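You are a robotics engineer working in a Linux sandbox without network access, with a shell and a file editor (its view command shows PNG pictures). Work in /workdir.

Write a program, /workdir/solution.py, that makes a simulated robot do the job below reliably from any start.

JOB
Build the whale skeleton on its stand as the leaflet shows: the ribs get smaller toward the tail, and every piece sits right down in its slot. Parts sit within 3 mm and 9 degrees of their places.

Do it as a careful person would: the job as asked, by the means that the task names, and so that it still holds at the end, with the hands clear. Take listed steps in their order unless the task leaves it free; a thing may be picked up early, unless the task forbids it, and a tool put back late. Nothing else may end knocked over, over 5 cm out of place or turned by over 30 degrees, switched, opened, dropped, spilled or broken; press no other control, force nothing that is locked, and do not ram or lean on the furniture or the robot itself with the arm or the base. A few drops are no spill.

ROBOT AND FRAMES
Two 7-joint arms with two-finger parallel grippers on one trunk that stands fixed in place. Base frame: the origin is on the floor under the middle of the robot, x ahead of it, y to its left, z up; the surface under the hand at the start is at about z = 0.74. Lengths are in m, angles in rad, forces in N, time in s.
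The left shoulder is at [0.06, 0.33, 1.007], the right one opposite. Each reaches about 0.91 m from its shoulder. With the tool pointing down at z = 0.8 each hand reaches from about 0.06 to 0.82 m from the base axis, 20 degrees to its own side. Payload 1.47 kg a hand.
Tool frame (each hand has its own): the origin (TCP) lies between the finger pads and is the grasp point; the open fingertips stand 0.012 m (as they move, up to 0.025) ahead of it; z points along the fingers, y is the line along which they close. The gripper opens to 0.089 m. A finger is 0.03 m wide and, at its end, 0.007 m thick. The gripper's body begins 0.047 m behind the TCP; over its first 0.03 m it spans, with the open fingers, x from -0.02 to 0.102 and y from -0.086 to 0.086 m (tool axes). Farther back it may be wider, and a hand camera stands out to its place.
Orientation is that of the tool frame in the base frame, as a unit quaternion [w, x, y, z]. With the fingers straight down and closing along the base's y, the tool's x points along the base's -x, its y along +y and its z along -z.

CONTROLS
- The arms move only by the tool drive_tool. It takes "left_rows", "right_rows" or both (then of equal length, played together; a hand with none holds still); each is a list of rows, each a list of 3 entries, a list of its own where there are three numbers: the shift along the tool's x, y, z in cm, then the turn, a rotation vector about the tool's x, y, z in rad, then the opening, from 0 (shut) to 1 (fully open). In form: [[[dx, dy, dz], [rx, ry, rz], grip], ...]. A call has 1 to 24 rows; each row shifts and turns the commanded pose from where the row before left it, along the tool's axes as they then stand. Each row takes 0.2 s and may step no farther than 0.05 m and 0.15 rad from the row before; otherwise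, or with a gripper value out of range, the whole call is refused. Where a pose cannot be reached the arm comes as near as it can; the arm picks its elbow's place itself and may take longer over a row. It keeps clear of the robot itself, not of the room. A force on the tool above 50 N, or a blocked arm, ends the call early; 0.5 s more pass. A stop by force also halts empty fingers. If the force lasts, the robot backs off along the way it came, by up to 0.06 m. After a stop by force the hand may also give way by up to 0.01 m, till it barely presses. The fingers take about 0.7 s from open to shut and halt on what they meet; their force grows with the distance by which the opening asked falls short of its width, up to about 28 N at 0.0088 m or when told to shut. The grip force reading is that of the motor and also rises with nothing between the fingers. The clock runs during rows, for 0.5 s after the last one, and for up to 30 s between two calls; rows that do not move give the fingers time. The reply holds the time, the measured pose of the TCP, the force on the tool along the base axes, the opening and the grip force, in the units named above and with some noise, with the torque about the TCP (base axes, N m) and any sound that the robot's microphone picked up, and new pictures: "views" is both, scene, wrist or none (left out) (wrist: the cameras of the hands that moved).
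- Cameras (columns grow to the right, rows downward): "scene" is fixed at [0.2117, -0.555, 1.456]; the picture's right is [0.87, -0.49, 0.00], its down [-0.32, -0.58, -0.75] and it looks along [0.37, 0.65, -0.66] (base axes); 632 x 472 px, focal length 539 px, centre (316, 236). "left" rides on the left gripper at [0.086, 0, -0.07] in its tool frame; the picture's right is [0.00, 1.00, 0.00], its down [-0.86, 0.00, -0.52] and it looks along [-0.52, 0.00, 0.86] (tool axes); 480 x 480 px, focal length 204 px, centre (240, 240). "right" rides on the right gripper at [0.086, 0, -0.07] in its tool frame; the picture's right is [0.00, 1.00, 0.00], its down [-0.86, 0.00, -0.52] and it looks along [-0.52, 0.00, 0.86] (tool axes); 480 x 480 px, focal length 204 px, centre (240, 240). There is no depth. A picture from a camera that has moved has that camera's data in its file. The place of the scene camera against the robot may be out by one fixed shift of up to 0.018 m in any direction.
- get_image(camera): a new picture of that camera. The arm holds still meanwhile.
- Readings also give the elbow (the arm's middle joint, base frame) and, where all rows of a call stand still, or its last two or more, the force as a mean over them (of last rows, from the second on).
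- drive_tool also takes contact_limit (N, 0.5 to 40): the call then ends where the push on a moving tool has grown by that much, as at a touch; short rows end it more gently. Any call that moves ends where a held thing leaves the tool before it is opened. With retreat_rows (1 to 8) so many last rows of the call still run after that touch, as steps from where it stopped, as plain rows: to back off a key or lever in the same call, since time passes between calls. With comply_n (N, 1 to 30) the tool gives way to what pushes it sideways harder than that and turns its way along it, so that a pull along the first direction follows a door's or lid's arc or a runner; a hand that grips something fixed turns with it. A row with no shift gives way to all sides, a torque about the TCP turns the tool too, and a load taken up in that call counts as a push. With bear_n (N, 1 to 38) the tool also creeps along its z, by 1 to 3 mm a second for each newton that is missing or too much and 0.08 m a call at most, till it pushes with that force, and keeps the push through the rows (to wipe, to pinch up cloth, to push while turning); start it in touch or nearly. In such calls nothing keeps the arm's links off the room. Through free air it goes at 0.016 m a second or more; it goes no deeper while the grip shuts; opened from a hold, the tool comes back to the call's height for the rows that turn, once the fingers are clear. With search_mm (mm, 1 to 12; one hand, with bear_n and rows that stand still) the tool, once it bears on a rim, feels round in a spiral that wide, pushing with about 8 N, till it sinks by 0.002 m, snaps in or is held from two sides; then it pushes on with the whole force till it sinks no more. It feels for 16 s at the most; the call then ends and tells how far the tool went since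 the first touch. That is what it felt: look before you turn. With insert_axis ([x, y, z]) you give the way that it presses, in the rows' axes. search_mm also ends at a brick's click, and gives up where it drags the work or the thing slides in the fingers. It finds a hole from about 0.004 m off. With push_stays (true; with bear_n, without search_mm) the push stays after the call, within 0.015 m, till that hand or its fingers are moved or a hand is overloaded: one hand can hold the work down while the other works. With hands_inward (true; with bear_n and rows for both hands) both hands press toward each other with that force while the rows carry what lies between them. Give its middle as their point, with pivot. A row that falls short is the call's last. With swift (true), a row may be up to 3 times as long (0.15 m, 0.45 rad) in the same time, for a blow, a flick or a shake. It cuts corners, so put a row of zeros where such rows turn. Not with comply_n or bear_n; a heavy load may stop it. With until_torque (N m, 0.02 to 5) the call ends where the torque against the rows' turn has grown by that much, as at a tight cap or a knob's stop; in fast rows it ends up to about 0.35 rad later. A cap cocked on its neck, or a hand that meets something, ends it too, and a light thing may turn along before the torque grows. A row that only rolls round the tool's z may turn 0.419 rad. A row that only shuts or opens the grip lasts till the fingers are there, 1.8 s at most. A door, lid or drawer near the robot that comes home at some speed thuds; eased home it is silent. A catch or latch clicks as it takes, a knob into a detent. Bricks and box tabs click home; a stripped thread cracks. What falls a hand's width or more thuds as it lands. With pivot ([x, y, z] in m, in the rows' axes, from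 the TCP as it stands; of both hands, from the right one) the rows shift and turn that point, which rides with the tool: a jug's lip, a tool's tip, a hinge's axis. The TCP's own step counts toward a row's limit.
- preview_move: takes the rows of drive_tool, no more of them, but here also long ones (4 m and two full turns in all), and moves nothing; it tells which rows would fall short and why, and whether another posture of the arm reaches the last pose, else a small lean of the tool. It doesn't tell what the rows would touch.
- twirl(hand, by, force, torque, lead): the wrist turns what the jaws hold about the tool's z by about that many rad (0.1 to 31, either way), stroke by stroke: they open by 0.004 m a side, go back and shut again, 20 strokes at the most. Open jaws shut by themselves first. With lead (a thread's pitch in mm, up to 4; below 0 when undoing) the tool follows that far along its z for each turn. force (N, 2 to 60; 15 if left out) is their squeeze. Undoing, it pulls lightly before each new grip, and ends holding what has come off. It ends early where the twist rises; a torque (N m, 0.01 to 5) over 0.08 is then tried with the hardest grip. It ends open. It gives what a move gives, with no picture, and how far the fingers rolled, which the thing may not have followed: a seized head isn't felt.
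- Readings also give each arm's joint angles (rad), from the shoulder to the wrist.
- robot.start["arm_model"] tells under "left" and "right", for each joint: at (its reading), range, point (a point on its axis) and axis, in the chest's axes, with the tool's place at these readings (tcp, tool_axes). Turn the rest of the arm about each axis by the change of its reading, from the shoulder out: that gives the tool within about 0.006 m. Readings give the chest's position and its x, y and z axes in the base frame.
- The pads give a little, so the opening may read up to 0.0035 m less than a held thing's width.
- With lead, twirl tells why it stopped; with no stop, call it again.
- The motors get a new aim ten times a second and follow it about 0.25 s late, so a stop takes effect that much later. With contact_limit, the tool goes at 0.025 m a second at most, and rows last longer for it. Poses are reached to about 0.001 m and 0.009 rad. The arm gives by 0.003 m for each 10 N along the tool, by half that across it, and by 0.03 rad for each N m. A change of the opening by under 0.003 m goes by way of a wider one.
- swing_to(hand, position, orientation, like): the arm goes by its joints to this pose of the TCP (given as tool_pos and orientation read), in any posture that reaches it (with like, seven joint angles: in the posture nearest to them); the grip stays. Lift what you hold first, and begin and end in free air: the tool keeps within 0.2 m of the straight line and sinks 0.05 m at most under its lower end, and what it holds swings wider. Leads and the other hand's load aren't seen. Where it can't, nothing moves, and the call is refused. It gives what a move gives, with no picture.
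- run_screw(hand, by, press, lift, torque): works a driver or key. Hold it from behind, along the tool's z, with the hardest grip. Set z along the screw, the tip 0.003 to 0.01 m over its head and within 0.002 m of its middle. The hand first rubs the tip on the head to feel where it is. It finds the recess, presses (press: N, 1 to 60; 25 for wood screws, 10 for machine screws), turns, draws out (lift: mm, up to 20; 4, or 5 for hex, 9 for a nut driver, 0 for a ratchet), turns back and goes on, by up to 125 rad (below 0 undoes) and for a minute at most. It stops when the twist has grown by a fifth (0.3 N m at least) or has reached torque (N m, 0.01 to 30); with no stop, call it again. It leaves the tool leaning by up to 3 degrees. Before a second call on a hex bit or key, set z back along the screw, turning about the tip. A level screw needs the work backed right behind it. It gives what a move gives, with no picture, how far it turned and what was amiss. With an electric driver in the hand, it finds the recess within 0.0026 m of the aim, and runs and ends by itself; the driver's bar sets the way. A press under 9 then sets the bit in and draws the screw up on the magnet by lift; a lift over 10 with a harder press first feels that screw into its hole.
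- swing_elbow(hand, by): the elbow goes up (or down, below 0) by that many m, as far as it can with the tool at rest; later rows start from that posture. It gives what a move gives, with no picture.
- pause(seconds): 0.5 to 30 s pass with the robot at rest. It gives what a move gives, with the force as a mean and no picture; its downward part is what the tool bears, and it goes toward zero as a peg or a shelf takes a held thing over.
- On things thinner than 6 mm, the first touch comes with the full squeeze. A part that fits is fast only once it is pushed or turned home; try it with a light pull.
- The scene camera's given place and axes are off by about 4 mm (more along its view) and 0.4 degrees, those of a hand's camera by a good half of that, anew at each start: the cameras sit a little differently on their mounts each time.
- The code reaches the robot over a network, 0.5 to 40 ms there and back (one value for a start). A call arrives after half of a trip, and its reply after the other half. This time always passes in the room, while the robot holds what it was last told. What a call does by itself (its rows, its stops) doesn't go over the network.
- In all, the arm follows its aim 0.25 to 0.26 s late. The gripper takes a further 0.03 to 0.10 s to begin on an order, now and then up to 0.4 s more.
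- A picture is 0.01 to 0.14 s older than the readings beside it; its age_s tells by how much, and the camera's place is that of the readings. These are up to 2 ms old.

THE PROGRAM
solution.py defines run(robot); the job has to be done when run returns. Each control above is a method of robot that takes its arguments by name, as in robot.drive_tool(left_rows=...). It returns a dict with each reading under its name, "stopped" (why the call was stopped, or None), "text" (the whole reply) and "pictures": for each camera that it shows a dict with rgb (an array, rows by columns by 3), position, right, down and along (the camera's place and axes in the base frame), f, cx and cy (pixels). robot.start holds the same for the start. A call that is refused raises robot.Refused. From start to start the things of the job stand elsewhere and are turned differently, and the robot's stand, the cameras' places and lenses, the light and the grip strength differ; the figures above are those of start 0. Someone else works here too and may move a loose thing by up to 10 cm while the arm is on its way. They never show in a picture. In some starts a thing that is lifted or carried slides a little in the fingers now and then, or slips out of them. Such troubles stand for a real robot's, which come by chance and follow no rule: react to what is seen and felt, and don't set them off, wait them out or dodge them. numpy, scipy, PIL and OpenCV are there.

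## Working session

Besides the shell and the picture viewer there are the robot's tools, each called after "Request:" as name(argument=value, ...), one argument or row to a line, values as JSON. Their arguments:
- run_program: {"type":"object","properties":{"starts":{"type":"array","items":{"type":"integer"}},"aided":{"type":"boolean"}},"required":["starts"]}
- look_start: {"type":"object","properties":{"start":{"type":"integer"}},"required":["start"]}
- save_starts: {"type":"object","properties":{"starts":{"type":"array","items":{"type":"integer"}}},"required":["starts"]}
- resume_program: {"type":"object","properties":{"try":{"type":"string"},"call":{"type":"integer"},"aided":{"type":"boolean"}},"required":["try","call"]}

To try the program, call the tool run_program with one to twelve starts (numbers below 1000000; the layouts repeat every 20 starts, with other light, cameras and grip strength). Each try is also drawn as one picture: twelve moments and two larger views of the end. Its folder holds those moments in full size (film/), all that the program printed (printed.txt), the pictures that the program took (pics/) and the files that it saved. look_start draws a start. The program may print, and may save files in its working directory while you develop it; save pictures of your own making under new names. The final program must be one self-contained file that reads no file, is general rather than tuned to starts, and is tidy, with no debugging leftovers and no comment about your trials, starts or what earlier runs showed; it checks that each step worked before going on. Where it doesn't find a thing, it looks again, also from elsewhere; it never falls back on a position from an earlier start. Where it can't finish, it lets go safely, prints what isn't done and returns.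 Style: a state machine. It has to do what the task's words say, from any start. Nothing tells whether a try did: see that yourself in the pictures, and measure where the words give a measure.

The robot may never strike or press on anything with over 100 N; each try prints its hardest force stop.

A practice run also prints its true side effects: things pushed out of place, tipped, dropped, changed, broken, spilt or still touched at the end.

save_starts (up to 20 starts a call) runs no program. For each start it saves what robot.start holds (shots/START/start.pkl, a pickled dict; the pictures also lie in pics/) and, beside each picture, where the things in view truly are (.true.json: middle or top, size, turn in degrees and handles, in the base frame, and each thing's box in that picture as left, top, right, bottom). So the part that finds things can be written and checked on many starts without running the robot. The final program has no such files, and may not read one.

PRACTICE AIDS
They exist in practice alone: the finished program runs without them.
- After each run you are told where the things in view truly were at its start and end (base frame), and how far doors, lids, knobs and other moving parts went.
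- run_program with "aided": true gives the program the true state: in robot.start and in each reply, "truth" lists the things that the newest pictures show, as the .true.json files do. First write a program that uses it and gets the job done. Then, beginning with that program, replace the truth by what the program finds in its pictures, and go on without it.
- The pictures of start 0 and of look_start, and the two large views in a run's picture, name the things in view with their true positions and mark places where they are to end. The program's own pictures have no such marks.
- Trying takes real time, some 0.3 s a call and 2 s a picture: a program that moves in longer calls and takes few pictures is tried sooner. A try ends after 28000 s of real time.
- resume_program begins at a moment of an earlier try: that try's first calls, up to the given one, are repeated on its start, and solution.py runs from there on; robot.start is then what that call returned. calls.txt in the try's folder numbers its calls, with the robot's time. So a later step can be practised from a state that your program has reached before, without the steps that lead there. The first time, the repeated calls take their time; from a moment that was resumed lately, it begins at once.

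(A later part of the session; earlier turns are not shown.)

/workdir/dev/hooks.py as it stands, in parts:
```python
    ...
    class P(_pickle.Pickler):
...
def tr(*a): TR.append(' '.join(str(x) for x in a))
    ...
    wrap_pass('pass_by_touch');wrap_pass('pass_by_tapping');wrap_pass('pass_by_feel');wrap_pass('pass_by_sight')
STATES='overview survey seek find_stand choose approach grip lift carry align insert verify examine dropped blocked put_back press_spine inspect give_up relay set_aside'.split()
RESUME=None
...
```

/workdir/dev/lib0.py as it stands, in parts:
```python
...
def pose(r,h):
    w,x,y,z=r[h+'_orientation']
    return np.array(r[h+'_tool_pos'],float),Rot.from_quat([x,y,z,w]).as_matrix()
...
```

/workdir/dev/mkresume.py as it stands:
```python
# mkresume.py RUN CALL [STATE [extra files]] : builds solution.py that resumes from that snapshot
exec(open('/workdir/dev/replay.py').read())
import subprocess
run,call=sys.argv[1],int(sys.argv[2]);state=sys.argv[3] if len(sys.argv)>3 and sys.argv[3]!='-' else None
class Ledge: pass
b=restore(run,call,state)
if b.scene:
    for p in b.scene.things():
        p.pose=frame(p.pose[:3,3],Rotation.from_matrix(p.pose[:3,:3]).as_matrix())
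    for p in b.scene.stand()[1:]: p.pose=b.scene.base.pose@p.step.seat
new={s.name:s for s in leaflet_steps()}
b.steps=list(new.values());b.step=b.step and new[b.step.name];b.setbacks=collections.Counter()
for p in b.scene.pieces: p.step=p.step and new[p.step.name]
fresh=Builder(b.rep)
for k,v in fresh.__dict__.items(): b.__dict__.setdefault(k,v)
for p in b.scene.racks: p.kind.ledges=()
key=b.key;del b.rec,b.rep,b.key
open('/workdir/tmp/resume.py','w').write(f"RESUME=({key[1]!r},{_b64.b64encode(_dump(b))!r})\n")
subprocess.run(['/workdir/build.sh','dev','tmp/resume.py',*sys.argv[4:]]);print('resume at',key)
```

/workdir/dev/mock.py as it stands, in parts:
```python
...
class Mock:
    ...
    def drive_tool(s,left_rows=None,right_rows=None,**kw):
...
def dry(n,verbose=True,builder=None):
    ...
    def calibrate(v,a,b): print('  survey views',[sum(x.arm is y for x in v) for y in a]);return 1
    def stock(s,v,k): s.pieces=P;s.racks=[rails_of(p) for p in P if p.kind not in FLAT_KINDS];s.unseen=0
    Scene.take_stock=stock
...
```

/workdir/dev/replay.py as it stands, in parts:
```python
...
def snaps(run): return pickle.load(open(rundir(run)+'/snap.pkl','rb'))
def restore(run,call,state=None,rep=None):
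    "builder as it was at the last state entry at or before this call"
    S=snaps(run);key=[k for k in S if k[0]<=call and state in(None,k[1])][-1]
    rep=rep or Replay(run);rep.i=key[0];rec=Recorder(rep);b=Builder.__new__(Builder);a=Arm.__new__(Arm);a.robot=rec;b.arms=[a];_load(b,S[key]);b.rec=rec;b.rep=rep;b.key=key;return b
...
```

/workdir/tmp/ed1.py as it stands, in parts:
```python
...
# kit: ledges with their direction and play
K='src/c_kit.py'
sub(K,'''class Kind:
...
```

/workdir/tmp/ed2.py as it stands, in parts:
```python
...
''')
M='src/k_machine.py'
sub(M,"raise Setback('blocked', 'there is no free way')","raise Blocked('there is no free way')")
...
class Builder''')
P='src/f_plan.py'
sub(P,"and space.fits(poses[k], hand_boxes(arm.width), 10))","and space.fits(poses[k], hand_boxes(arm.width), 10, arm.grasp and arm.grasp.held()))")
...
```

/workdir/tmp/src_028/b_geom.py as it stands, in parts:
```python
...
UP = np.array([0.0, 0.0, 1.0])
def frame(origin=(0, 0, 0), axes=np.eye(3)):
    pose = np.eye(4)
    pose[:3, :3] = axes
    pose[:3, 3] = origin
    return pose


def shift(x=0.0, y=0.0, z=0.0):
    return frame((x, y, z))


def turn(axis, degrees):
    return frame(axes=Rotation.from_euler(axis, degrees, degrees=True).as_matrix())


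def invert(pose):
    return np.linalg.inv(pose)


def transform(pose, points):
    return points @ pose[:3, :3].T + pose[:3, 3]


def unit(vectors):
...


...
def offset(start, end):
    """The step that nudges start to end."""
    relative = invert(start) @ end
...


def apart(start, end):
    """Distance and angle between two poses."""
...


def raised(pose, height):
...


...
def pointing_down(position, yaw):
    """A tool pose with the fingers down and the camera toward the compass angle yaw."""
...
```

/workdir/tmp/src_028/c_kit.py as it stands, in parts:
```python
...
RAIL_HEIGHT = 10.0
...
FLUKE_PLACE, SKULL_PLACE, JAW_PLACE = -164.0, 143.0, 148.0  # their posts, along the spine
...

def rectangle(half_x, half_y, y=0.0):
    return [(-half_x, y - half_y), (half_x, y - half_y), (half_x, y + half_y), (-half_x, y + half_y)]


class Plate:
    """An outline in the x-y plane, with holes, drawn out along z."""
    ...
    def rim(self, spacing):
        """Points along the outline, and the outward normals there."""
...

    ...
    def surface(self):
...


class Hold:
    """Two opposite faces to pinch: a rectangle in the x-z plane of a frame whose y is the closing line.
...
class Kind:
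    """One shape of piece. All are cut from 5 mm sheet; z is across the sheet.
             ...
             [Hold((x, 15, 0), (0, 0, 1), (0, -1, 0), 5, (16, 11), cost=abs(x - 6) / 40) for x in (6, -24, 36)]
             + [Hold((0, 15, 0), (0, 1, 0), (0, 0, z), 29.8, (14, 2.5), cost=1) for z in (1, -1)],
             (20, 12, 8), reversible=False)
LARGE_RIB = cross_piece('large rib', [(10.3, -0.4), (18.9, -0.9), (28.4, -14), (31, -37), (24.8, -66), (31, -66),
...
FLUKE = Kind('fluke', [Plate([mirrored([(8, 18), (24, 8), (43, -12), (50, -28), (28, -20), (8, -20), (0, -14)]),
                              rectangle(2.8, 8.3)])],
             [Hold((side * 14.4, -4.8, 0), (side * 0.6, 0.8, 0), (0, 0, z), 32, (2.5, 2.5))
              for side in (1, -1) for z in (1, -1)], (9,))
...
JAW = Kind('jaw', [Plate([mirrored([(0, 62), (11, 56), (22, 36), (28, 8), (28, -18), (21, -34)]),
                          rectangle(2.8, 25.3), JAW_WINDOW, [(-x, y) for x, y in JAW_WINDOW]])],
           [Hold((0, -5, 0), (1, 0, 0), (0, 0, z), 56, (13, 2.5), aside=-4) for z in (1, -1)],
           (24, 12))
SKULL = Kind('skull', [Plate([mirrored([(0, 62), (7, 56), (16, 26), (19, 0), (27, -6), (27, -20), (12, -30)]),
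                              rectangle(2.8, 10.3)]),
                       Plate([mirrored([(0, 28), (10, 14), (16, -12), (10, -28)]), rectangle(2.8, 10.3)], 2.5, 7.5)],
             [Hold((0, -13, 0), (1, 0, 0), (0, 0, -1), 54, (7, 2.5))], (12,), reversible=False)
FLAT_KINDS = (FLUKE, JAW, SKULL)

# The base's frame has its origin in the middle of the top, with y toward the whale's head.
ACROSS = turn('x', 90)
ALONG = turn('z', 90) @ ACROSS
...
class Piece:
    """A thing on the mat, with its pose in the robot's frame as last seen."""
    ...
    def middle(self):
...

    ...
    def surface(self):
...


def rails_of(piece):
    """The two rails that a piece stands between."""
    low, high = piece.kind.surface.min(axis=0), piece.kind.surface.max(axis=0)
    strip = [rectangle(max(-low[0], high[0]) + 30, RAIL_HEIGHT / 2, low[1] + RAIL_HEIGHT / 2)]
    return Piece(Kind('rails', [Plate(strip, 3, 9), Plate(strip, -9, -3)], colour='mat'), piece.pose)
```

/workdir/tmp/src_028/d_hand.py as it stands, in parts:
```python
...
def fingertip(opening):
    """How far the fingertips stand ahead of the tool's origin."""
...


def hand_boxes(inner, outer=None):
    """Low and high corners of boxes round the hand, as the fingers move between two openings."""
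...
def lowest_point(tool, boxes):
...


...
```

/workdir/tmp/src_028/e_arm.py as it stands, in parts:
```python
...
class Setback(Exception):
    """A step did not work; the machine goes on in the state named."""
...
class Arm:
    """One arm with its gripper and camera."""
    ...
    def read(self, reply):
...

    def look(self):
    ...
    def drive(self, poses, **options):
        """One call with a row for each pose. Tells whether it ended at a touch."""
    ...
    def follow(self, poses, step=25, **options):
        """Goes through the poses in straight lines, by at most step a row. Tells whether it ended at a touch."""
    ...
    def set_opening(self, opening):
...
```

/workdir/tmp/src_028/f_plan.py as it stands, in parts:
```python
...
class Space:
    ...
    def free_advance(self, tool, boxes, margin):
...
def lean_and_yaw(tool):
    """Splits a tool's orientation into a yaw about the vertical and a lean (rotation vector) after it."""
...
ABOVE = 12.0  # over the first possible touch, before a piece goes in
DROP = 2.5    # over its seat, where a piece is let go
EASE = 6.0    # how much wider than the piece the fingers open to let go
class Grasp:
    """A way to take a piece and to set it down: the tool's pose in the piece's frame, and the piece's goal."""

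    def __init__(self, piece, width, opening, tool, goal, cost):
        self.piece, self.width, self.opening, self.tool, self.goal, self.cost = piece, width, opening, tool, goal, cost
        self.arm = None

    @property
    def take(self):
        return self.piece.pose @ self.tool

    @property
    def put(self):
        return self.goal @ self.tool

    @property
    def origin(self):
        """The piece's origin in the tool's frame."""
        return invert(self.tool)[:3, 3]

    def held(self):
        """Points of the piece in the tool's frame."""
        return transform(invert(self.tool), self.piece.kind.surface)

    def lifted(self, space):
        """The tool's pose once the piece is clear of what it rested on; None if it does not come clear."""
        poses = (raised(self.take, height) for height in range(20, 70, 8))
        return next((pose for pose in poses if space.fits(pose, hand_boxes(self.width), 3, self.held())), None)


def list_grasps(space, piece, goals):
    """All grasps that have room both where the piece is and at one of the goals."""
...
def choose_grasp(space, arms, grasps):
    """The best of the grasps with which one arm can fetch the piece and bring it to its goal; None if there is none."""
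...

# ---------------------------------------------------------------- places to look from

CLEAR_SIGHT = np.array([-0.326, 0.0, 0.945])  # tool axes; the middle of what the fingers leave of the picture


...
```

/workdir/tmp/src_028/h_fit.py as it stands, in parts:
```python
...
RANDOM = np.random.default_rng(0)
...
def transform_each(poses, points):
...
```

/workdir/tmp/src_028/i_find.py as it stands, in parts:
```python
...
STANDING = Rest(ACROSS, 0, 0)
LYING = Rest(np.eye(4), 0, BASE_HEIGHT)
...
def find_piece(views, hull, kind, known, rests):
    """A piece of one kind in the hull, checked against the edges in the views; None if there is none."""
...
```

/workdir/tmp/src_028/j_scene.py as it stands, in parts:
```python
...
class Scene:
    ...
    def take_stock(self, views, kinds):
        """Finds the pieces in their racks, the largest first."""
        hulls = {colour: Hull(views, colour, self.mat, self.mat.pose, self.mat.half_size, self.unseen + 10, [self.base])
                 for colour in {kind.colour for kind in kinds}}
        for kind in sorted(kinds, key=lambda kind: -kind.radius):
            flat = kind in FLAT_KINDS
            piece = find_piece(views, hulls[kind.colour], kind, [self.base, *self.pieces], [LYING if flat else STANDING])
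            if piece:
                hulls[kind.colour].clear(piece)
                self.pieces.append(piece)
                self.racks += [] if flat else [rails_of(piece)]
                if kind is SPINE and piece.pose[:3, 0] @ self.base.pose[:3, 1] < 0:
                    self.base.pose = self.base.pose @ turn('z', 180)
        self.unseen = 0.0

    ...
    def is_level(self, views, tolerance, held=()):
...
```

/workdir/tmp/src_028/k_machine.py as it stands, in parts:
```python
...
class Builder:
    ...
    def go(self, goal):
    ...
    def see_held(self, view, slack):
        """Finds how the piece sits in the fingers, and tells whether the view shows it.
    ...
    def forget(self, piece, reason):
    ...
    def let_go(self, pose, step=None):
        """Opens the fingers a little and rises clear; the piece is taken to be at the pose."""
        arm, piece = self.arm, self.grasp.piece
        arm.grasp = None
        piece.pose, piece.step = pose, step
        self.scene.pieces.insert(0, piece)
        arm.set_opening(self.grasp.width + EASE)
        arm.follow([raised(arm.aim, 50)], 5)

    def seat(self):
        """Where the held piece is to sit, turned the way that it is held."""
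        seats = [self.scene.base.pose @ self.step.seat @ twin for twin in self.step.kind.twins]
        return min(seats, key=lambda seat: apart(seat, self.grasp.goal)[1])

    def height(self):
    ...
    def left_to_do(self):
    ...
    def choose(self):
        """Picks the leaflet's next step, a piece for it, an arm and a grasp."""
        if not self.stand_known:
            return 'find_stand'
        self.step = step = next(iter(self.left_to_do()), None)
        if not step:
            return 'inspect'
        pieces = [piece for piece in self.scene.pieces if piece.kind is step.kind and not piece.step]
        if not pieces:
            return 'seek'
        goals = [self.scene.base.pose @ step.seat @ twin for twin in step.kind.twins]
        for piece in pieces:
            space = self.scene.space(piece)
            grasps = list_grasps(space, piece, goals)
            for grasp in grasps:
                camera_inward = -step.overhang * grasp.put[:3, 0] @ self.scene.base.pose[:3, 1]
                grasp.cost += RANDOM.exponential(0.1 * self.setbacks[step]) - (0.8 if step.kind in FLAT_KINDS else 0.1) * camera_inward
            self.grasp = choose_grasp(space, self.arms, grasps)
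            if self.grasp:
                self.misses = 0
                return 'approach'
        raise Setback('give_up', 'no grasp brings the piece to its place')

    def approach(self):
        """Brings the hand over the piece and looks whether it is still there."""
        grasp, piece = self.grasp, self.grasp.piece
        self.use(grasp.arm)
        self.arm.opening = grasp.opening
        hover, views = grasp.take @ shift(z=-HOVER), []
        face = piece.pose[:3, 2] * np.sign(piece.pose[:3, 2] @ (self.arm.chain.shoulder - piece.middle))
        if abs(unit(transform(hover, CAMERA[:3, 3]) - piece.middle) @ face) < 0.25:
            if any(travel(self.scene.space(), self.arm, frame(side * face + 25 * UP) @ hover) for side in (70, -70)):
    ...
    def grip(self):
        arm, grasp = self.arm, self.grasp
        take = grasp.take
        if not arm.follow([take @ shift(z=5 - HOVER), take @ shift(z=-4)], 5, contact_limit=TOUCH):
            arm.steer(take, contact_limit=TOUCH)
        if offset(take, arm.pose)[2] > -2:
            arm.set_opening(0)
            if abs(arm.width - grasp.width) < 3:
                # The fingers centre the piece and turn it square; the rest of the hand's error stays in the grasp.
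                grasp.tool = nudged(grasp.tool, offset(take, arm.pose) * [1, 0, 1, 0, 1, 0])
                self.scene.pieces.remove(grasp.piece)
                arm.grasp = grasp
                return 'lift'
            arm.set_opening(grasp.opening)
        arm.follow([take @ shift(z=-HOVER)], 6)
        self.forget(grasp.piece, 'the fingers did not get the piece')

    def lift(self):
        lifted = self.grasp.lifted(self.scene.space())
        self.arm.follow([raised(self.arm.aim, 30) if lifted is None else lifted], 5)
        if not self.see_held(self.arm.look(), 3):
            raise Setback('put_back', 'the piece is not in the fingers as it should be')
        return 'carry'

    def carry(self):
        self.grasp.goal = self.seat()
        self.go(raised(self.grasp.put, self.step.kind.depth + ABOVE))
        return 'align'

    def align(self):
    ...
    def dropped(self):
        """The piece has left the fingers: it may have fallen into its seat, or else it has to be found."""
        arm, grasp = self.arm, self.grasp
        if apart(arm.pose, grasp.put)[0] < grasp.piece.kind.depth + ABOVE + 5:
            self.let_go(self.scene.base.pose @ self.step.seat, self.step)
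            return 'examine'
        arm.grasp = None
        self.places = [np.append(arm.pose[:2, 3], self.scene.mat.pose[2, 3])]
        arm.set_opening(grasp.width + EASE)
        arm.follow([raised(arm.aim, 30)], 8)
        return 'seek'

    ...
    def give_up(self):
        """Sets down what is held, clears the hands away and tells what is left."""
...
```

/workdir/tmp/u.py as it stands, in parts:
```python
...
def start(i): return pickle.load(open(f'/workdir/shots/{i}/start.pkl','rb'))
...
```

View /workdir/tmp/a.png

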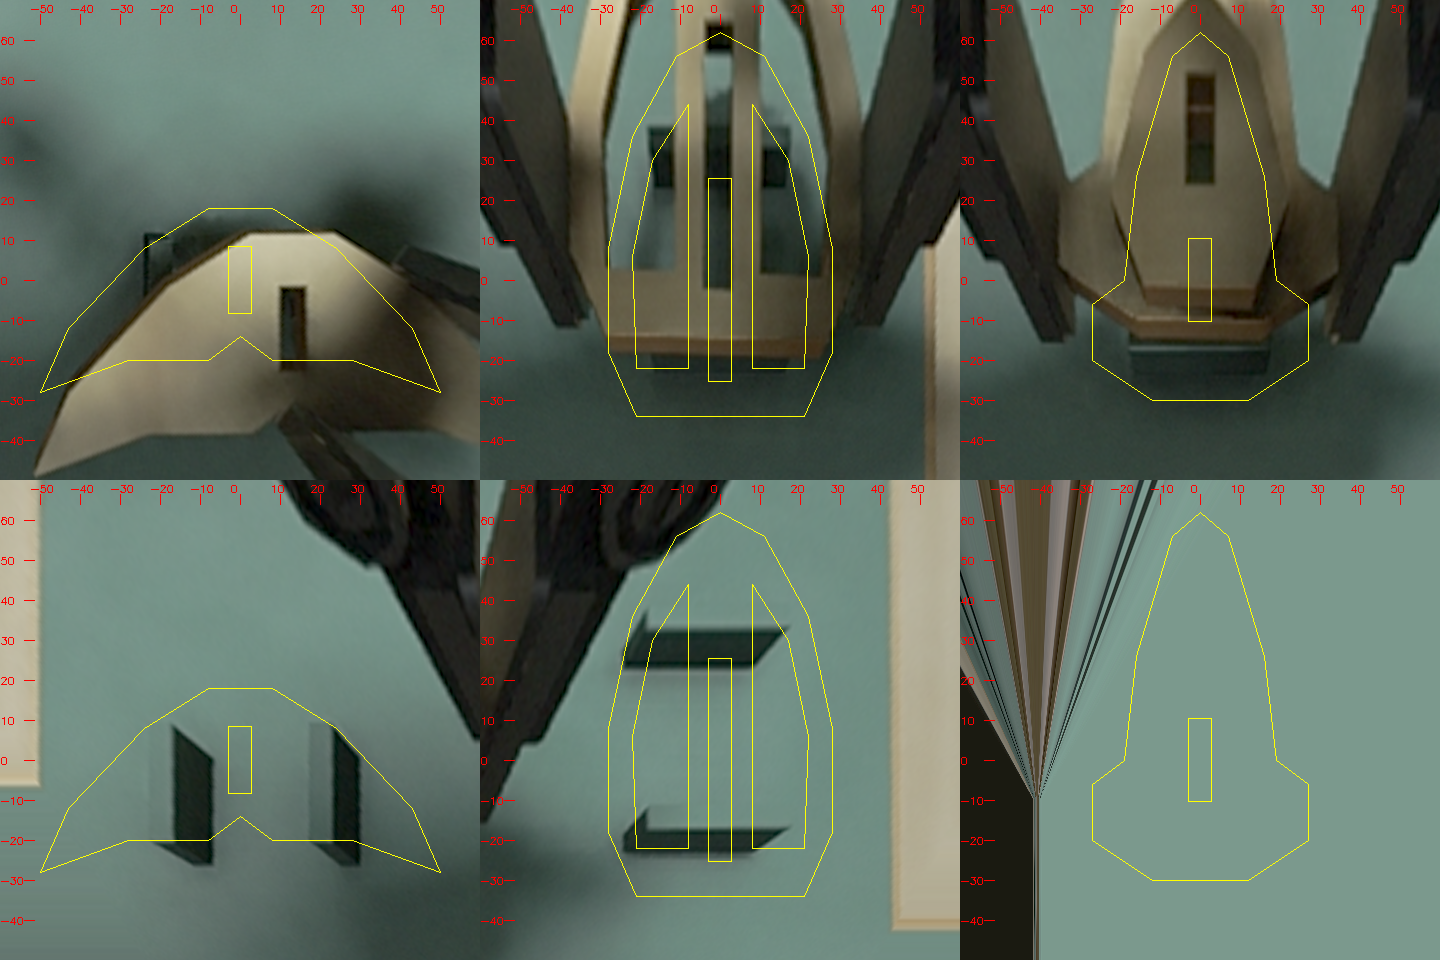

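```bash
cd /workdir && cat > tmp/ed3.py <<'E'
import re
def sub(f,a,b):
    p='/workdir/src/'+f;s=open(p).read();assert s.count(a)==1,(f,a,s.count(a));open(p,'w').write(s.replace(a,b))
E
cat > tmp/ed4.py <<'E'
exec(open('/workdir/tmp/ed3.py').read())
sub('c_kit.py','''def rectangle(half_x, half_y, y=0.0):
    return [(-half_x, y - half_y), (half_x, y - half_y), (half_x, y + half_y), (-half_x, y + half_y)]''',
'''def rectangle(half_x, half_y, y=0.0, x=0.0):
    return [(x - half_x, y - half_y), (x + half_x, y - half_y), (x + half_x, y + half_y), (x - half_x, y + half_y)]''')
sub('c_kit.py','''FLAT_KINDS = (FLUKE, JAW, SKULL)
''','''FLAT_KINDS = (FLUKE, JAW, SKULL)
RAILS_UNDER = {FLUKE: [rectangle(3, 12, -6, x) for x in (-20, 20)], JAW: [rectangle(18, 3, y) for y in (-14, 36)],
               SKULL: [rectangle(18, 3, y) for y in (-12, 38)]}
''')
sub('c_kit.py','''    """The two rails that a piece stands between."""
    low, high = piece.kind.surface.min(axis=0), piece.kind.surface.max(axis=0)
    strip = [rectangle(max(-low[0], high[0]) + 30, RAIL_HEIGHT / 2, low[1] + RAIL_HEIGHT / 2)]
    return Piece(Kind('rails', [Plate(strip, 3, 9), Plate(strip, -9, -3)], colour='mat'), piece.pose)''',
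'''    """The two rails that a piece lies on or stands between."""
    if piece.kind in FLAT_KINDS:
        heights = sorted(-np.sign(piece.pose[2, 2]) * np.array([3.0, 2.5 + RAIL_HEIGHT]))
        plates = [Plate([outline], *heights) for outline in RAILS_UNDER[piece.kind]]
    else:
        low, high = piece.kind.surface.min(axis=0), piece.kind.surface.max(axis=0)
        strip = [rectangle(max(-low[0], high[0]) + 30, RAIL_HEIGHT / 2, low[1] + RAIL_HEIGHT / 2)]
        plates = [Plate(strip, 3, 9), Plate(strip, -9, -3)]
    return Piece(Kind('rails', plates, colour='mat'), piece.pose)''')
sub('c_kit.py','''             + [Hold((0, 15, 0), (0, 1, 0), (0, 0, z), 29.8, (14, 2.5), cost=1) for z in (1, -1)],''',
'''             + [Hold((0, 15, 0), (0, 1, 0), (0, 0, z), 29.8, (14, 2.5), cost=1) for z in (1, -1)]
             + [Hold((JAW_PLACE, 4.5, 0), (1, 0, 0), (0, -1, 0), 50, (2.5, 5), cost=2)],''')
sub('j_scene.py','''            flat = kind in FLAT_KINDS
            piece = find_piece(views, hulls[kind.colour], kind, [self.base, *self.pieces], [LYING if flat else STANDING])
''','''            rest = LYING if kind in FLAT_KINDS else STANDING
            piece = find_piece(views, hulls[kind.colour], kind, [self.base, *self.pieces], [rest])
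''')
sub('j_scene.py',"self.racks += [] if flat else [rails_of(piece)]","self.racks.append(rails_of(piece))")
sub('f_plan.py','''    """A way to take a piece and to set it down: the tool's pose in the piece's frame, and the piece's goal."""

    def __init__(self, piece, width, opening, tool, goal, cost):
        self.piece, self.width, self.opening, self.tool, self.goal, self.cost = piece, width, opening, tool, goal, cost
        self.arm = None
''','''    """A way to take a piece and to set it down: the tool's pose in the piece's frame, and the piece's goal.

    A rough one is only good enough to lay the piece aside.
    """

    def __init__(self, piece, width, opening, tool, goal, cost, rough=False):
        self.piece, self.width, self.opening, self.tool, self.goal, self.cost = piece, width, opening, tool, goal, cost
        self.rough, self.arm = rough, None
''')
sub('f_plan.py','''

# ---------------------------------------------------------------- places to look from
''','''

# ---------------------------------------------------------------- laying a piece aside

def list_pinches(space, piece):
    """Rough grasps from straight above, however the piece lies; their goal is where it is."""
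    grasps, points = [], piece.surface
    for yaw, aside in itertools.product(range(0, 360, 15), np.arange(-0.8, 0.8, 5 / piece.kind.radius) * piece.kind.radius):
        tool = pointing_down(piece.middle, yaw) @ shift(x=aside)
        local = transform(invert(tool), points)
        deepest = local[np.abs(local[:, 0]) < 17, 2].min(initial=np.inf) + 26
        between, near = (local[(np.abs(local[:, 0]) < half_width) & (local[:, 2] < deepest)] for half_width in (11, 17))
        if len(between) < 20:
            continue
        low, high = between[:, 1].min(), between[:, 1].max()
        width, first, second = high - low, between[between[:, 1] < low + 0.8], between[between[:, 1] > high - 0.8]
        slant = np.degrees(np.arccos(unit(second[:, None] - first)[..., 1].max().clip(0, 1)))
        bulge = np.ptp(near[:, 1]) - width
        if width > 78 or bulge > 3.5 or slant > 30:
            continue
        edge = max(first[:, 2].min(), second[:, 2].min())
        tool = tool @ shift(0, (low + high) / 2, edge - fingertip(width))
        for play in (11, 7):
            reach = min(12, deepest - edge, space.free_advance(tool, hand_boxes(width, width + bulge + play), 1.5))
            if reach > 2.5:
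                cost = (slant / 15) ** 2 + (aside / 25) ** 2 + bulge / 3 + 3 / reach + 4 / play
                grasps.append(Grasp(piece, width, width + bulge + play, invert(piece.pose) @ tool @ shift(z=reach), piece.pose, cost, True))
    return sorted(grasps, key=lambda grasp: grasp.cost)[:40]


def list_clearings(space, piece):
    """Roomy places on the mat: for each, the level motion that brings the piece there, and its pose once it lies flat."""
    normal = piece.pose[:3, 2] * np.copysign(1, piece.pose[2, 2])
    toppling = frame(axes=Rotation.from_rotvec(unit(np.cross(normal, UP)) * np.arccos(min(normal[2], 1))).as_matrix())
    flat = frame(np.append(piece.middle[:2], space.floor + 2.5)) @ toppling @ frame(-piece.middle) @ piece.pose
    spots = transform(space.mat.pose, RANDOM.uniform(-1, 1, (3000, 3)) * np.append(space.mat.half_size, 0))
    moves = np.array([frame(spot * (1 - UP)) @ turn('z', RANDOM.uniform(0, 360)) @ frame(piece.middle * (UP - 1)) for spot in spots])
    rims = transform_each(moves @ flat, np.pad(piece.kind.plates[0].rim(8)[0], ((0, 0), (0, 1))))
    to_things = cKDTree(space.points[space.points[:, 2] < space.floor + 70, :2]).query(rims[..., :2], distance_upper_bound=30)[0]
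    to_edge = (space.mat.half_size - np.abs(transform(invert(space.mat.pose), rims)[..., :2])).min(axis=2)
    room = np.minimum(to_things, to_edge).min(axis=1)
    order = np.argsort(RANDOM.uniform(0, 12, len(room)) - np.minimum(room, 30))
    return [(moves[k], moves[k] @ flat) for k in order[:24] if room[k] > 5]


def choose_relay(space, arms, piece, goals):
    """A rough grasp that lays the piece where a proper one can take it to a goal; None if there is none."""
    pinches, onward = list_pinches(space, piece), []
    for move, lying in list_clearings(space, piece) if pinches else ():
        grasp = choose_grasp(space, arms, list_grasps(space, Piece(piece.kind, lying), goals))
        onward += [(grasp.cost, move)] if grasp else []
        if len(onward) == 6:
            break
    for _, move in sorted(onward, key=lambda option: option[0]):
        for pinch in pinches:
            lowest = min(piece.surface[:, 2].min(), lowest_point(pinch.take, hand_boxes(pinch.width, pinch.width + EASE)) - 1)
            pinch.goal = raised(move @ piece.pose, space.floor - lowest)
        grasp = choose_grasp(space, arms, pinches)
        if grasp:
            return grasp
    return None


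# ---------------------------------------------------------------- places to look from
''')
sub('k_machine.py','''        """Opens the fingers a little and rises clear; the piece is taken to be at the pose."""''','''        """Opens the fingers a little and draws them clear; the piece is taken to be at the pose."""''')
sub('k_machine.py','''        arm.follow([raised(arm.aim, 50)], 5)
''','''        back = arm.aim @ shift(z=-25)
        arm.follow([back, raised(back, 25)], 5)
''')
sub('k_machine.py','''                return 'approach'
        raise Setback('give_up', 'no grasp brings the piece to its place')
''','''                return 'approach'
        return 'relay'

    def relay(self):
        """No grasp brings a piece straight to its seat, so one has to be laid aside first."""
        for piece in self.loose_pieces():
            self.grasp = choose_relay(self.scene.space(piece), self.arms, piece, self.seats())
            if self.grasp:
                return 'approach'
        raise Setback('give_up', 'no grasp gets hold of the piece')
''')
sub('k_machine.py','''        pieces = [piece for piece in self.scene.pieces if piece.kind is step.kind and not piece.step]
        if not pieces:
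            return 'seek'
        goals = [self.scene.base.pose @ step.seat @ twin for twin in step.kind.twins]
        for piece in pieces:
            space = self.scene.space(piece)
            grasps = list_grasps(space, piece, goals)
''','''        if not self.loose_pieces():
            return 'seek'
        self.misses = 0
        for piece in self.loose_pieces():
            space = self.scene.space(piece)
            grasps = list_grasps(space, piece, self.seats())
''')
sub('k_machine.py','''            if self.grasp:
                self.misses = 0
                return 'approach'
''','''            if self.grasp:
                return 'approach'
''')
sub('k_machine.py','''    def seat(self):
        """Where the held piece is to sit, turned the way that it is held."""
        seats = [self.scene.base.pose @ self.step.seat @ twin for twin in self.step.kind.twins]
        return min(seats, key=lambda seat: apart(seat, self.grasp.goal)[1])
''','''    def loose_pieces(self):
        return [piece for piece in self.scene.pieces if piece.kind is self.step.kind and not piece.step]

    def seats(self):
        return [self.scene.base.pose @ self.step.seat @ twin for twin in self.step.kind.twins]

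    def seat(self):
        """Where the held piece is to sit, turned the way that it is held."""
        return min(self.seats(), key=lambda seat: apart(seat, self.grasp.goal)[1])
''')
sub('k_machine.py','''            arm.set_opening(0)
            if abs(arm.width - grasp.width) < 3:
''','''            arm.set_opening(0)
            if grasp.rough and arm.width > max(2, grasp.width / 2):
                grasp.width = arm.width
            if abs(arm.width - grasp.width) < 3:
''')
sub('k_machine.py','''        if not self.see_held(self.arm.look(), 3):
            raise Setback('put_back', 'the piece is not in the fingers as it should be')
        return 'carry'

    def carry(self):
        self.grasp.goal = self.seat()
        self.go(raised(self.grasp.put, self.step.kind.depth + ABOVE))
        return 'align'
''','''        if not (self.grasp.rough or self.see_held(self.arm.look(), 3)):
            raise Setback('put_back', 'the piece is not in the fingers as it should be')
        return 'carry'

    def carry(self):
        if not self.grasp.rough:
            self.grasp.goal = self.seat()
        self.go(raised(self.grasp.put, self.step.kind.depth + ABOVE))
        return 'lay_aside' if self.grasp.rough else 'align'

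    def lay_aside(self):
        self.arm.follow([raised(self.grasp.put, -3)], 3, contact_limit=2)
        self.let_go(self.grasp.goal)
        self.forget(self.grasp.piece, 'the piece is laid aside for a better grasp')
''')
sub('k_machine.py','''        if apart(arm.pose, grasp.put)[0] < grasp.piece.kind.depth + ABOVE + 5:
''','''        if apart(arm.pose, grasp.put)[0] < grasp.piece.kind.depth + ABOVE + 5 and not grasp.rough:
''')
sub('k_machine.py','''        self.places = [np.append(arm.pose[:2, 3], self.scene.mat.pose[2, 3])]
''','''        came_from = (grasp.take - arm.pose)[:2, 3]
        under = arm.pose[:2, 3] + unit(came_from) * min(70, np.linalg.norm(came_from))
        self.places = [np.append(under, self.scene.mat.pose[2, 3])]
''')
E
python3 tmp/ed4.py && sed -i "s/relay set_aside/relay lay_aside/" dev/hooks.py && sed -i "s/s.racks=\[rails_of(p) for p in P if p.kind not in FLAT_KINDS\]/s.racks=[rails_of(p) for p in P]/" dev/mock.py && cat > tmp/r1.py <<'E'
exec(open('/workdir/dev/replay.py').read())
b=restore('028_start37',578,'choose');sc=b.scene;p=sc.pieces[0];b.step=b.left_to_do()[0];print(p.kind.name,b.step.name)
b0=restore('028_start37',min(snaps('028_start37'))[0]);sc.racks+=[rails_of(q) for q in b0.scene.pieces if q.kind in FLAT_KINDS]
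sp=sc.space(p);t=time.time();P=list_pinches(sp,p);print(len(P),time.time()-t)
for g in P[:8]: print(round(g.cost,2),round(g.width,1),round(g.opening,1),g.tool[:3,3],lean_and_yaw(g.take)[1].round(),lowest_point(g.take,hand_boxes(g.width))-sp.floor)
t=time.time();C=list_clearings(sp,p);print(len(C),time.time()-t,[(invert(sc.base.pose)@c[1])[:2,3].round() for c in C[:10]])
t=time.time();g=choose_relay(sp,b.arms,p,b.seats());print(time.time()-t,g.arm.side,g.cost,(invert(sc.base.pose)@g.goal))
E
python3 tmp/r1.py; python3 dev/mock.py 0 | tail -22
```

```text
jaw jaw
20 0.7659096717834473
3.05 58.8 73.2 [-9.38 28.99 -4.54] 60.0 1.702530010263331
3.14 57.5 71.7 [-10.06  31.36  -5.1 ] -120.0 2.3543624768778955
3.26 58.8 69.2 [-9.38 28.99 -4.54] 60.0 1.702530010263331
3.35 57.5 67.7 [-10.06  31.36  -5.1 ] -120.0 2.3543624768778955
3.45 55.7 70.2 [-10.87  34.35  -5.65] 60.0 3.0061949434925737
3.51 68.8 82.9 [ -8.74 -11.81  -3.87] 135.0 0.8765120256854289
3.66 55.7 66.2 [-10.87  34.35  -5.65] 60.0 3.0061949434925737
3.69 67.3 81.4 [-10.22 -14.33  -3.86] -45.0 0.8765120256855425
24 0.24895477294921875 [array([ -41., -237.]), array([ -27., -197.]), array([ -36., -221.]), array([ -30., -206.]), array([ -30., -204.]), array([ -46., -229.]), array([ -36., -225.]), array([ -23., -222.]), array([ -44., -240.]), array([   9., -193.])]
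49.445319175720215 right 3.6882189831459784 [[  -0.52    0.82    0.26  -56.95]
 [   0.77    0.57   -0.28 -239.84]
 [  -0.37    0.06   -0.93   -8.21]
 [   0.      0.      0.      1.  ]]
  survey views [9, 9]
  front leg                     left   cost  0.28 lean   0   0 yaw   -90  -180 open 19 tool [ 0.   97.07  0.  ] t 92
  rear leg                      left   cost  0.28 lean   0   0 yaw   -90  -180 open 19 tool [ 0.   97.07  0.  ] t 127
  spine                         left   cost  0.34 lean   0   0 yaw   -90   -90 open 19 tool [ 6.   28.07  0.  ] t 161
  large rib in notch 2          left   cost  0.18 lean   0   0 yaw    -0   -90 open 26 tool [-0.   35.55 -8.  ] t 200
  large rib in notch 3          left   cost  0.28 lean   0   0 yaw    -0    90 open 26 tool [-0.   35.55 -8.  ] t 231
  large rib in notch 4          left   cost  0.28 lean   0   0 yaw   180    90 open 26 tool [ 0.   35.55  8.  ] t 260
  medium rib in notch 5         left   cost  0.28 lean   0   0 yaw   180    90 open 26 tool [ 0.   35.55  8.  ] t 290
  medium rib in notch 6         left   cost  0.28 lean   0   0 yaw    -0    90 open 26 tool [-0.   35.55 -8.  ] t 321
  small rib in notch 7          left   cost  0.28 lean   0   0 yaw    -0    90 open 26 tool [-0.   35.55 -8.  ] t 350
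  small rib in notch 8          left   cost  0.46 lean  15  15 yaw   180    90 open 26 tool [ 0.   36.77  3.39] t 381
  flipper piece in notch 1      left   cost  0.18 lean   0   0 yaw   180   -90 open 26 tool [ 0.   35.55  8.  ] t 412
  wide tail bone in notch 9     left   cost  0.28 lean   0   0 yaw    -0    90 open 26 tool [-0.   35.55 -8.  ] t 443
  wide tail bone in notch 10    right  cost  0.18 lean   0   0 yaw   180    90 open 26 tool [ 0.   35.55  8.  ] t 473
  wide tail bone in notch 11    right  cost  0.18 lean   0   0 yaw   180    90 open 26 tool [ 0.   35.55  8.  ] t 509
  narrow tail bone in notch 12  left   cost  0.36 lean  15  15 yaw    -0    90 open 26 tool [ -0.    32.43 -12.82] t 540
  narrow tail bone in notch 13  left   cost  0.18 lean   0   0 yaw    -0    90 open 26 tool [-0.   35.55 -8.  ] t 577
  fluke                         right  cost  0.32 lean   0   0 yaw   143   143 open 46 tool [ 24.   -12.    20.55] t 607
  jaw                           right  cost -0.36 lean  15  15 yaw   -90   -90 open 70 tool [  0.   -12.52  12.61] t 636
  skull                         left   cost -0.80 lean   0   0 yaw   -90   -90 open 68 tool [  0.   -13.    14.17] t 670
The whale is built.
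start 0 (500, 150) sim 751 calls 406 pics 140 swings 53 near 315 cpu 66
```

```bash
cd /workdir && sed -i "s/if len(onward) == 6:/if len(onward) == 3:/" src/f_plan.py && cat > dev/drops.py <<'E'

def wanted(step): return step.on_spine
def dev_setup(b,rec):
    b.SETBACKS_A_STEP=9
    rng=np.random.default_rng(int(abs(sum(rec.start['left_joint angles'])+sum(rec.start['left_force'])*7+sum(rec.start['right_force'])*3)*1e4))
    done=set();fuse=[None];carry=b.carry;drive=Arm.drive;give_up=b.give_up
    def c():
        if b.step not in done and not b.grasp.rough and wanted(b.step): done.add(b.step);fuse[0]=int(rng.integers(2,14))
        try: return carry()
        finally: fuse[0]=None
    def d(a,poses,**o):
        if fuse[0] is None: return drive(a,poses,**o)
        k=max(0,min(fuse[0],len(poses)-7));fuse[0]=None;poses=poses[:k+4]
        st=[offset(p,q) for p,q in zip([a.aim]+poses,poses)]
        rows=[[(s[:3]/10).tolist(),s[3:].tolist(),0. if i<k else min(1,(a.grasp.width+10)/89)] for i,s in enumerate(st)]
        a.read(a.robot.drive_tool(**{a.side+'_rows':rows}));a.aim=a.pose;a.opening=a.grasp.width+10
        raise Setback('dropped',f'TEST DROP at row {k}')
    def g():
        if b.step and b.step.on_spine and not b.arm.grasp and b.scene.is_level([],1) is not None and b.presses<4:
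            print('SKIP',b.step.name);tr('SKIP',b.step.name);b.steps.remove(b.step)
            for p in b.loose_pieces()[:1]: b.scene.pieces.remove(p);b.scene.racks.append(p)
            b.places=[];return 'choose'
        return give_up()
    b.carry=c;Arm.drive=d;b.give_up=g
E
sed -i 's/ and b.scene.is_level(\[\],1) is not None//' dev/drops.py
python3 dev/mkresume.py 028_start37 578 choose
```

```text
2097 solution.py
resume at (578, 'choose')
```

Request:
resume_program(
  try="028_start37",
  call=578,
)

```text
start 37: the program ran to its end; ended at 1095 s after 56 calls; force stops 0; side effects: none; picture: runs/029_start37/film.png
truly, at the start (base frame, m): stand leg middle [0.54, 0.22, 0.807], turned -90.0 degrees; stand leg middle [0.54, 0.145, 0.807], turned -90.0 degrees; whale spine middle [0.6, 0.065, 0.771], turned -90.0 degrees; flipper piece middle [0.54, -0.03, 0.787], turned -90.0 degrees; large rib middle [0.34, 0.4, 0.797], turned -90.0 degrees; large rib middle [0.42, 0.31, 0.797], turned -90.0 degrees; large rib middle [0.5, 0.4, 0.797], turned -90.0 degrees; medium rib middle [0.42, 0.405, 0.789], turned -90.0 degrees; medium rib middle [0.5, 0.305, 0.789], turned -90.0 degrees; small rib middle [0.34, 0.305, 0.781], turned -90.0 degrees; small rib middle [0.58, 0.36, 0.781], turned -90.0 degrees; wide tail bone middle [0.33, 0.21, 0.772], turned -90.0 degrees; wide tail bone middle [0.33, 0.06, 0.772], turned -90.0 degrees; wide tail bone middle [0.33, -0.015, 0.772], turned -90.0 degrees; narrow tail bone middle [0.33, 0.135, 0.768], turned -90.0 degrees; narrow tail bone middle [0.33, -0.085, 0.768], turned -90.0 degrees
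truly, at the end (base frame, m): stand leg middle [0.424, 0.003, 0.817], turned 178.0 degrees; stand leg middle [0.428, 0.13, 0.817], turned 178.0 degrees; whale spine middle [0.426, 0.071, 0.861], turned -92.0 degrees; flipper piece middle [0.429, 0.156, 0.854], turned -2.0 degrees; large rib middle [0.427, 0.103, 0.855], turned 178.0 degrees; large rib middle [0.428, 0.121, 0.853], turned -2.0 degrees; large rib middle [0.428, 0.139, 0.851], turned 178.0 degrees; medium rib middle [0.426, 0.084, 0.863], turned 178.0 degrees; medium rib middle [0.426, 0.067, 0.864], turned -2.0 degrees; small rib middle [0.425, 0.031, 0.871], turned -2.0 degrees; small rib middle [0.426, 0.048, 0.871], turned -2.0 degrees; wide tail bone middle [0.425, 0.013, 0.88], turned -2.0 degrees; wide tail bone middle [0.424, -0.006, 0.878], turned 179.0 degrees; wide tail bone middle [0.423, -0.024, 0.875], turned 178.0 degrees; narrow tail bone middle [0.423, -0.042, 0.868], turned -2.0 degrees; narrow tail bone middle [0.422, -0.059, 0.864], turned -1.0 degrees
jaw, grip: the arm fell short
jaw, approach: there is no free way
jaw, approach: there is no free way
jaw, approach: the piece is not where it was
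jaw, approach: there is no free way
jaw, approach: there is no free way
jaw, approach: there is no free way
jaw, approach: there is no free way
Not done: jaw, skull
calls 57 real 226
```

```bash
cd /workdir && grep -v "fit find_piece" runs/029_start37/trace.txt | cut -c1-200 | head -80; python3 tmp/x2.py 029_start37 1 20 | cut -c1-260
```

```text
[0 928s] choose 
[0 928s] relay jaw
[0 928s] approach jaw
      right cost 3.51 lean 0 0 yaw 135 96 w 68.81439510020917 open 82.89297370409028 tool [ -8.74 -11.81  -3.87] at [ 531.97 -115.18  763.8 ]
    pic 4 r [ 539.2 -138.5  819. ] err [ 0.06 -0.63 -0.39] w83.1
      fit approach     jaw        v1 s 1.13 n474  [-0.03 -0.31 -0.09] [0.1  0.2  0.05]
[4 943s] grip 
   !! SETBACK the arm fell short -> blocked tcp [ 547.4 -144.4  774.8] q [  20.   26.    1.  117.   -2.   36. -112.]
[7 949s] blocked 
[9 951s] choose 
[9 951s] relay jaw
[9 951s] approach jaw
      right cost 3.12 lean 0 0 yaw -120 30 w 57.536884144990154 open 71.72405641563006 tool [-10.09  31.38  -5.2 ] at [ 531.94 -115.49  763.71]
   !! SETBACK there is no free way -> blocked tcp [ 537.2 -143.6  779.6] q [  19.   24.    2.  118.   -1.   38. -112.]
[9 951s] blocked 
[11 962s] choose 
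[11 962s] relay jaw
[11 962s] approach jaw
      right cost 3.03 lean 0 0 yaw 60 88 w 58.84517006652425 open 73.22254247968806 tool [-9.4  29.01 -4.65] at [ 531.94 -115.49  763.71]
   !! SETBACK there is no free way -> blocked tcp [ 532.8 -149.   778.4] q [  19.   24.    2.  119.   -1.   39. -112.]
[11 962s] blocked 
[13 973s] choose 
[13 973s] relay jaw
[13 973s] approach jaw
      right cost 3.03 lean 0 0 yaw 60 -122 w 58.84517006652425 open 73.22254247968806 tool [-9.4  29.01 -4.65] at [ 531.94 -115.49  763.71]
    pic 17 r [538.6 -97.6 821.8] err [ 0.05 -0.11 -0.75] w72.9
      fit approach     jaw        v1 s-0.19 n382  [ 0.35  0.37 -0.04] [-0.09 -0.03 -0.02]
   !! SETBACK the piece is not where it was -> seek tcp [538.6 -97.6 821.8] q [ 24.  22.   2. 113.  -1.  45. -33.]
[17 994s] seek 
    pic 19 r [560.4 -75.5 933.4] err [-0.39 -0.12 -1.13] w72.9
    pic 23 r [511.1 -69.5 934.5] err [-0.53  0.95 -0.03] w72.9
    pic 27 r [ 482.6 -111.2  934.1] err [-0.18 -0.63 -0.43] w72.9
    pic 31 r [ 484.9 -142.8  935.1] err [-0.39 -0.86  0.57] w72.9
    pic 33 r [ 553.  -161.   934.9] err [ 0.74 -0.47  0.37] w72.9
    pic 37 r [ 580.5 -120.2  933.7] err [-0.61  0.22 -0.83] w72.9
    pic 41 r [ 488.8 -123.8  895.9] err [-0.17 -0.83  0.21] w72.9
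    pic 45 r [ 502.7 -108.6  868.3] err [-1.06  1.14 -2.74] w72.9
    pic 49 r [ 525.2 -107.9  871.3] err [-0.74 -0.43  0.26] w72.9
    pic 53 r [ 489.4 -118.4  869.5] err [-2.01  1.3  -1.54] w72.9
      fit seek         jaw        v8 s 0.83 n1925 [ 0.09 -0.08 -0.17] [ 0.1  -0.03 -0.03]
[53 1052s] choose 
[53 1052s] relay jaw
[53 1052s] approach jaw
      right cost 2.06 lean 0 0 yaw -45 87 w 5.517349240043245 open 16.77203601645823 tool [-41.7  -12.88   0.08] at [ 499.13 -103.67  780.88]
   !! SETBACK there is no free way -> blocked tcp [ 489.4 -118.4  869.5] q [ 22.   9.   4. 123.  -1.  48.  27.]
[53 1052s] blocked 
[54 1070s] choose 
[54 1070s] relay jaw
[54 1070s] approach jaw
      right cost 2.06 lean 0 0 yaw -45 -127 w 5.517349240043245 open 16.77203601645823 tool [-41.7  -12.88   0.08] at [ 499.13 -103.67  780.88]
   !! SETBACK there is no free way -> blocked tcp [ 489.6 -118.5  869.9] q [ 22.   9.   4. 123.  -1.  48.  27.]
[54 1070s] blocked 
[55 1085s] choose 
[55 1085s] relay jaw
[55 1085s] approach jaw
      right cost 2.06 lean 0 0 yaw -45 81 w 5.517349240043245 open 16.77203601645823 tool [-41.7  -12.88   0.08] at [ 499.13 -103.67  780.88]
   !! SETBACK there is no free way -> blocked tcp [ 489.6 -118.5  869.9] q [ 22.   9.   4. 123.  -1.  48.  27.]
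[55 1085s] blocked 
[56 1095s] choose 
[56 1095s] relay jaw
[56 1095s] approach jaw
      right cost 2.06 lean 0 0 yaw -45 -126 w 5.517349240043245 open 16.77203601645823 tool [-41.7  -12.88   0.08] at [ 499.13 -103.67  780.88]
   !! SETBACK there is no free way -> blocked tcp [ 489.6 -118.5  869.9] q [ 22.   9.   4. 123.  -1.  48.  27.]
[56 1095s] give_up 
1 drive_tool 5 sum [   0.     0.  -131.9] {} t938.2 [ 521.5 -108.6  986.6] yaw 15.1 lean 0.2 F [-0.8, 0.8, 0.1] w 0.0831 q [ 24.5   7.2   1.1 105.1  -0.1  67.6  10.7] 
2 swing_to 0 sum  {'hand': 'right'} t941.3 [ 539.3 -137.4  985. ] yaw 135.2 lean 0.1 F [-0.1, 0.8, 0.2] w 0.0831 q [  21.1    8.4    0.8  103.7   -0.2   68.  -113.2] 
3 drive_tool 7 sum [  0.   -0.  165.5] {} t943.2 [ 539.2 -138.5  819. ] yaw 135.1 lean 0.1 F [-0.3, -0.1, 0.9] w 0.0831 q [  20.2   20.3    1.7  116.8   -0.9   43.1 -112.7] 
4 pic
5 drive_tool 12 sum [-0.4 -0.2 46.2] {'contact_limit': 4.0} t946.3 [ 538.9 -137.4  772.3] yaw 135.1 lean 0.2 F [-0.5, 0.7, -0.1] w 0.0831 q [  20.    25.8    1.9  117.7   -1.4   36.7 -112.2] 
6 drive_tool 3 sum [-0.6 -0.3  3.3] {'contact_limit': 4.0} t947.5 [ 539.2 -138.6  769.5] yaw 135.1 lean 0.1 F [0.0, 0.2, 0.0] w 0.0831 q [  19.9   26.     1.9  117.8   -1.5   36.3 -112.3] 
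7 drive_tool 1 sum [ 0.  0. -0.] {} t948.8 [ 547.4 -144.4  774.8] yaw 134.1 lean 0.6 F [8.8, -6.2, 4.6] w 0.0206 q [  19.7   25.9    1.3  117.1   -1.6   36.5 -112. ] 
8 drive_tool 6 sum [ -0.2   0.2 -25. ] {'contact_limit': 10} t950.3 [ 537.3 -143.8  779.5] yaw 134.5 lean 0.5 F [1.2, -1.1, -0.4] w 0.0048 q [  19.4   24.4    2.   118.2   -1.3   37.8 -112.3] stopped in row 5 (right hand): the force on the tool changed by as m
9 swing_elbow 0 sum  {'hand': 'right', 'by': 0.3} t951.1 [ 537.2 -143.6  779.6] yaw 134.5 lean 0.5 F [1.3, -0.8, 0.2] w 0.0048 q [  19.4   24.4    2.   118.2   -1.3   37.8 -112.3] right hand out of reach, approached as far as the arm can: row 1
10 drive_tool 6 sum [  0.1  -0.2 -25. ] {'contact_limit': 10} t960.8 [ 533.4 -147.1  780.3] yaw 134.5 lean 1.2 F [0.1, 0.6, -0.1] w 0.0711 q [  19.2   24.     2.   118.6   -1.6   38.6 -112.2] stopped in row 3 (right hand): the force on the tool changed by as m
11 swing_elbow 0 sum  {'hand': 'right', 'by': 0.3} t961.6 [ 532.8 -149.   778.4] yaw 134.5 lean 1.2 F [0.5, 0.5, -0.6] w 0.0711 q [  19.    24.1    2.   118.8   -1.5   38.5 -112.3] right hand out of reach, approached as far as the arm can: row 1
12 drive_tool 6 sum [  0.1  -0.5 -25. ] {'contact_limit': 10} t971.8 [ 532.7 -149.   802.9] yaw 134.5 lean 1.2 F [-0.5, -0.4, -0.2] w 0.0729 q [  18.7   21.1    2.3  118.4   -1.5   41.8 -112.4] 
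13 swing_elbow 0 sum  {'hand': 'right', 'by': 0.3} t972.7 [ 532.7 -149.1  802.7] yaw 134.5 lean 1.4 F [-0.1, -0.4, 0.5] w 0.0729 q [  18.7   21.1    2.3  118.4   -1.5   41.8 -112.4] right hand out of reach, approached as far as the arm can: row 1
14 drive_tool 7 sum [   0.7   -3.8 -177.9] {} t989.3 [ 533.1 -149.5  981.6] yaw 134.4 lean 1.2 F [-0.4, 0.3, 0.4] w 0.0729 q [  17.5    7.5    3.7  105.2   -0.6   68.6 -113.1] 
15 swing_to 0 sum  {'hand': 'right'} t991.6 [538.3 -96.9 981.7] yaw 59.9 lean 0.1 F [-0.1, 1.2, 0.5] w 0.0729 q [ 24.4  11.4   1.7 100.5  -0.5  68.1 -33.6] 
16 drive_tool 7 sum [ -0.    0.  159.7] {} t993.5 [538.6 -97.6 821.8] yaw 60.0 lean 0.1 F [0.0, 0.2, 0.5] w 0.0729 q [ 23.9  22.4   2.1 112.9  -1.3  44.6 -33.2] 
17 pic
18 drive_tool 11 sum [  30.8    5.5 -112. ] {} t996.5 [560.4 -75.5 933.4] yaw 44.9 lean 0.1 F [-0.3, 0.3, -0.1] w 0.0729 q [ 25.6  19.    1.6  98.1  -0.7  62.9 -17.4] 
19 pic
20 drive_tool 3 sum [  0.    0.  -47.7] {} t997.7 [559.2 -76.1 982.1] yaw 44.9 lean 0.1 F [-0.8, -0.2, 0.0] w 0.0729 q [ 25.4  16.9   1.9  93.   -0.6  70.1 -17.5] 
```

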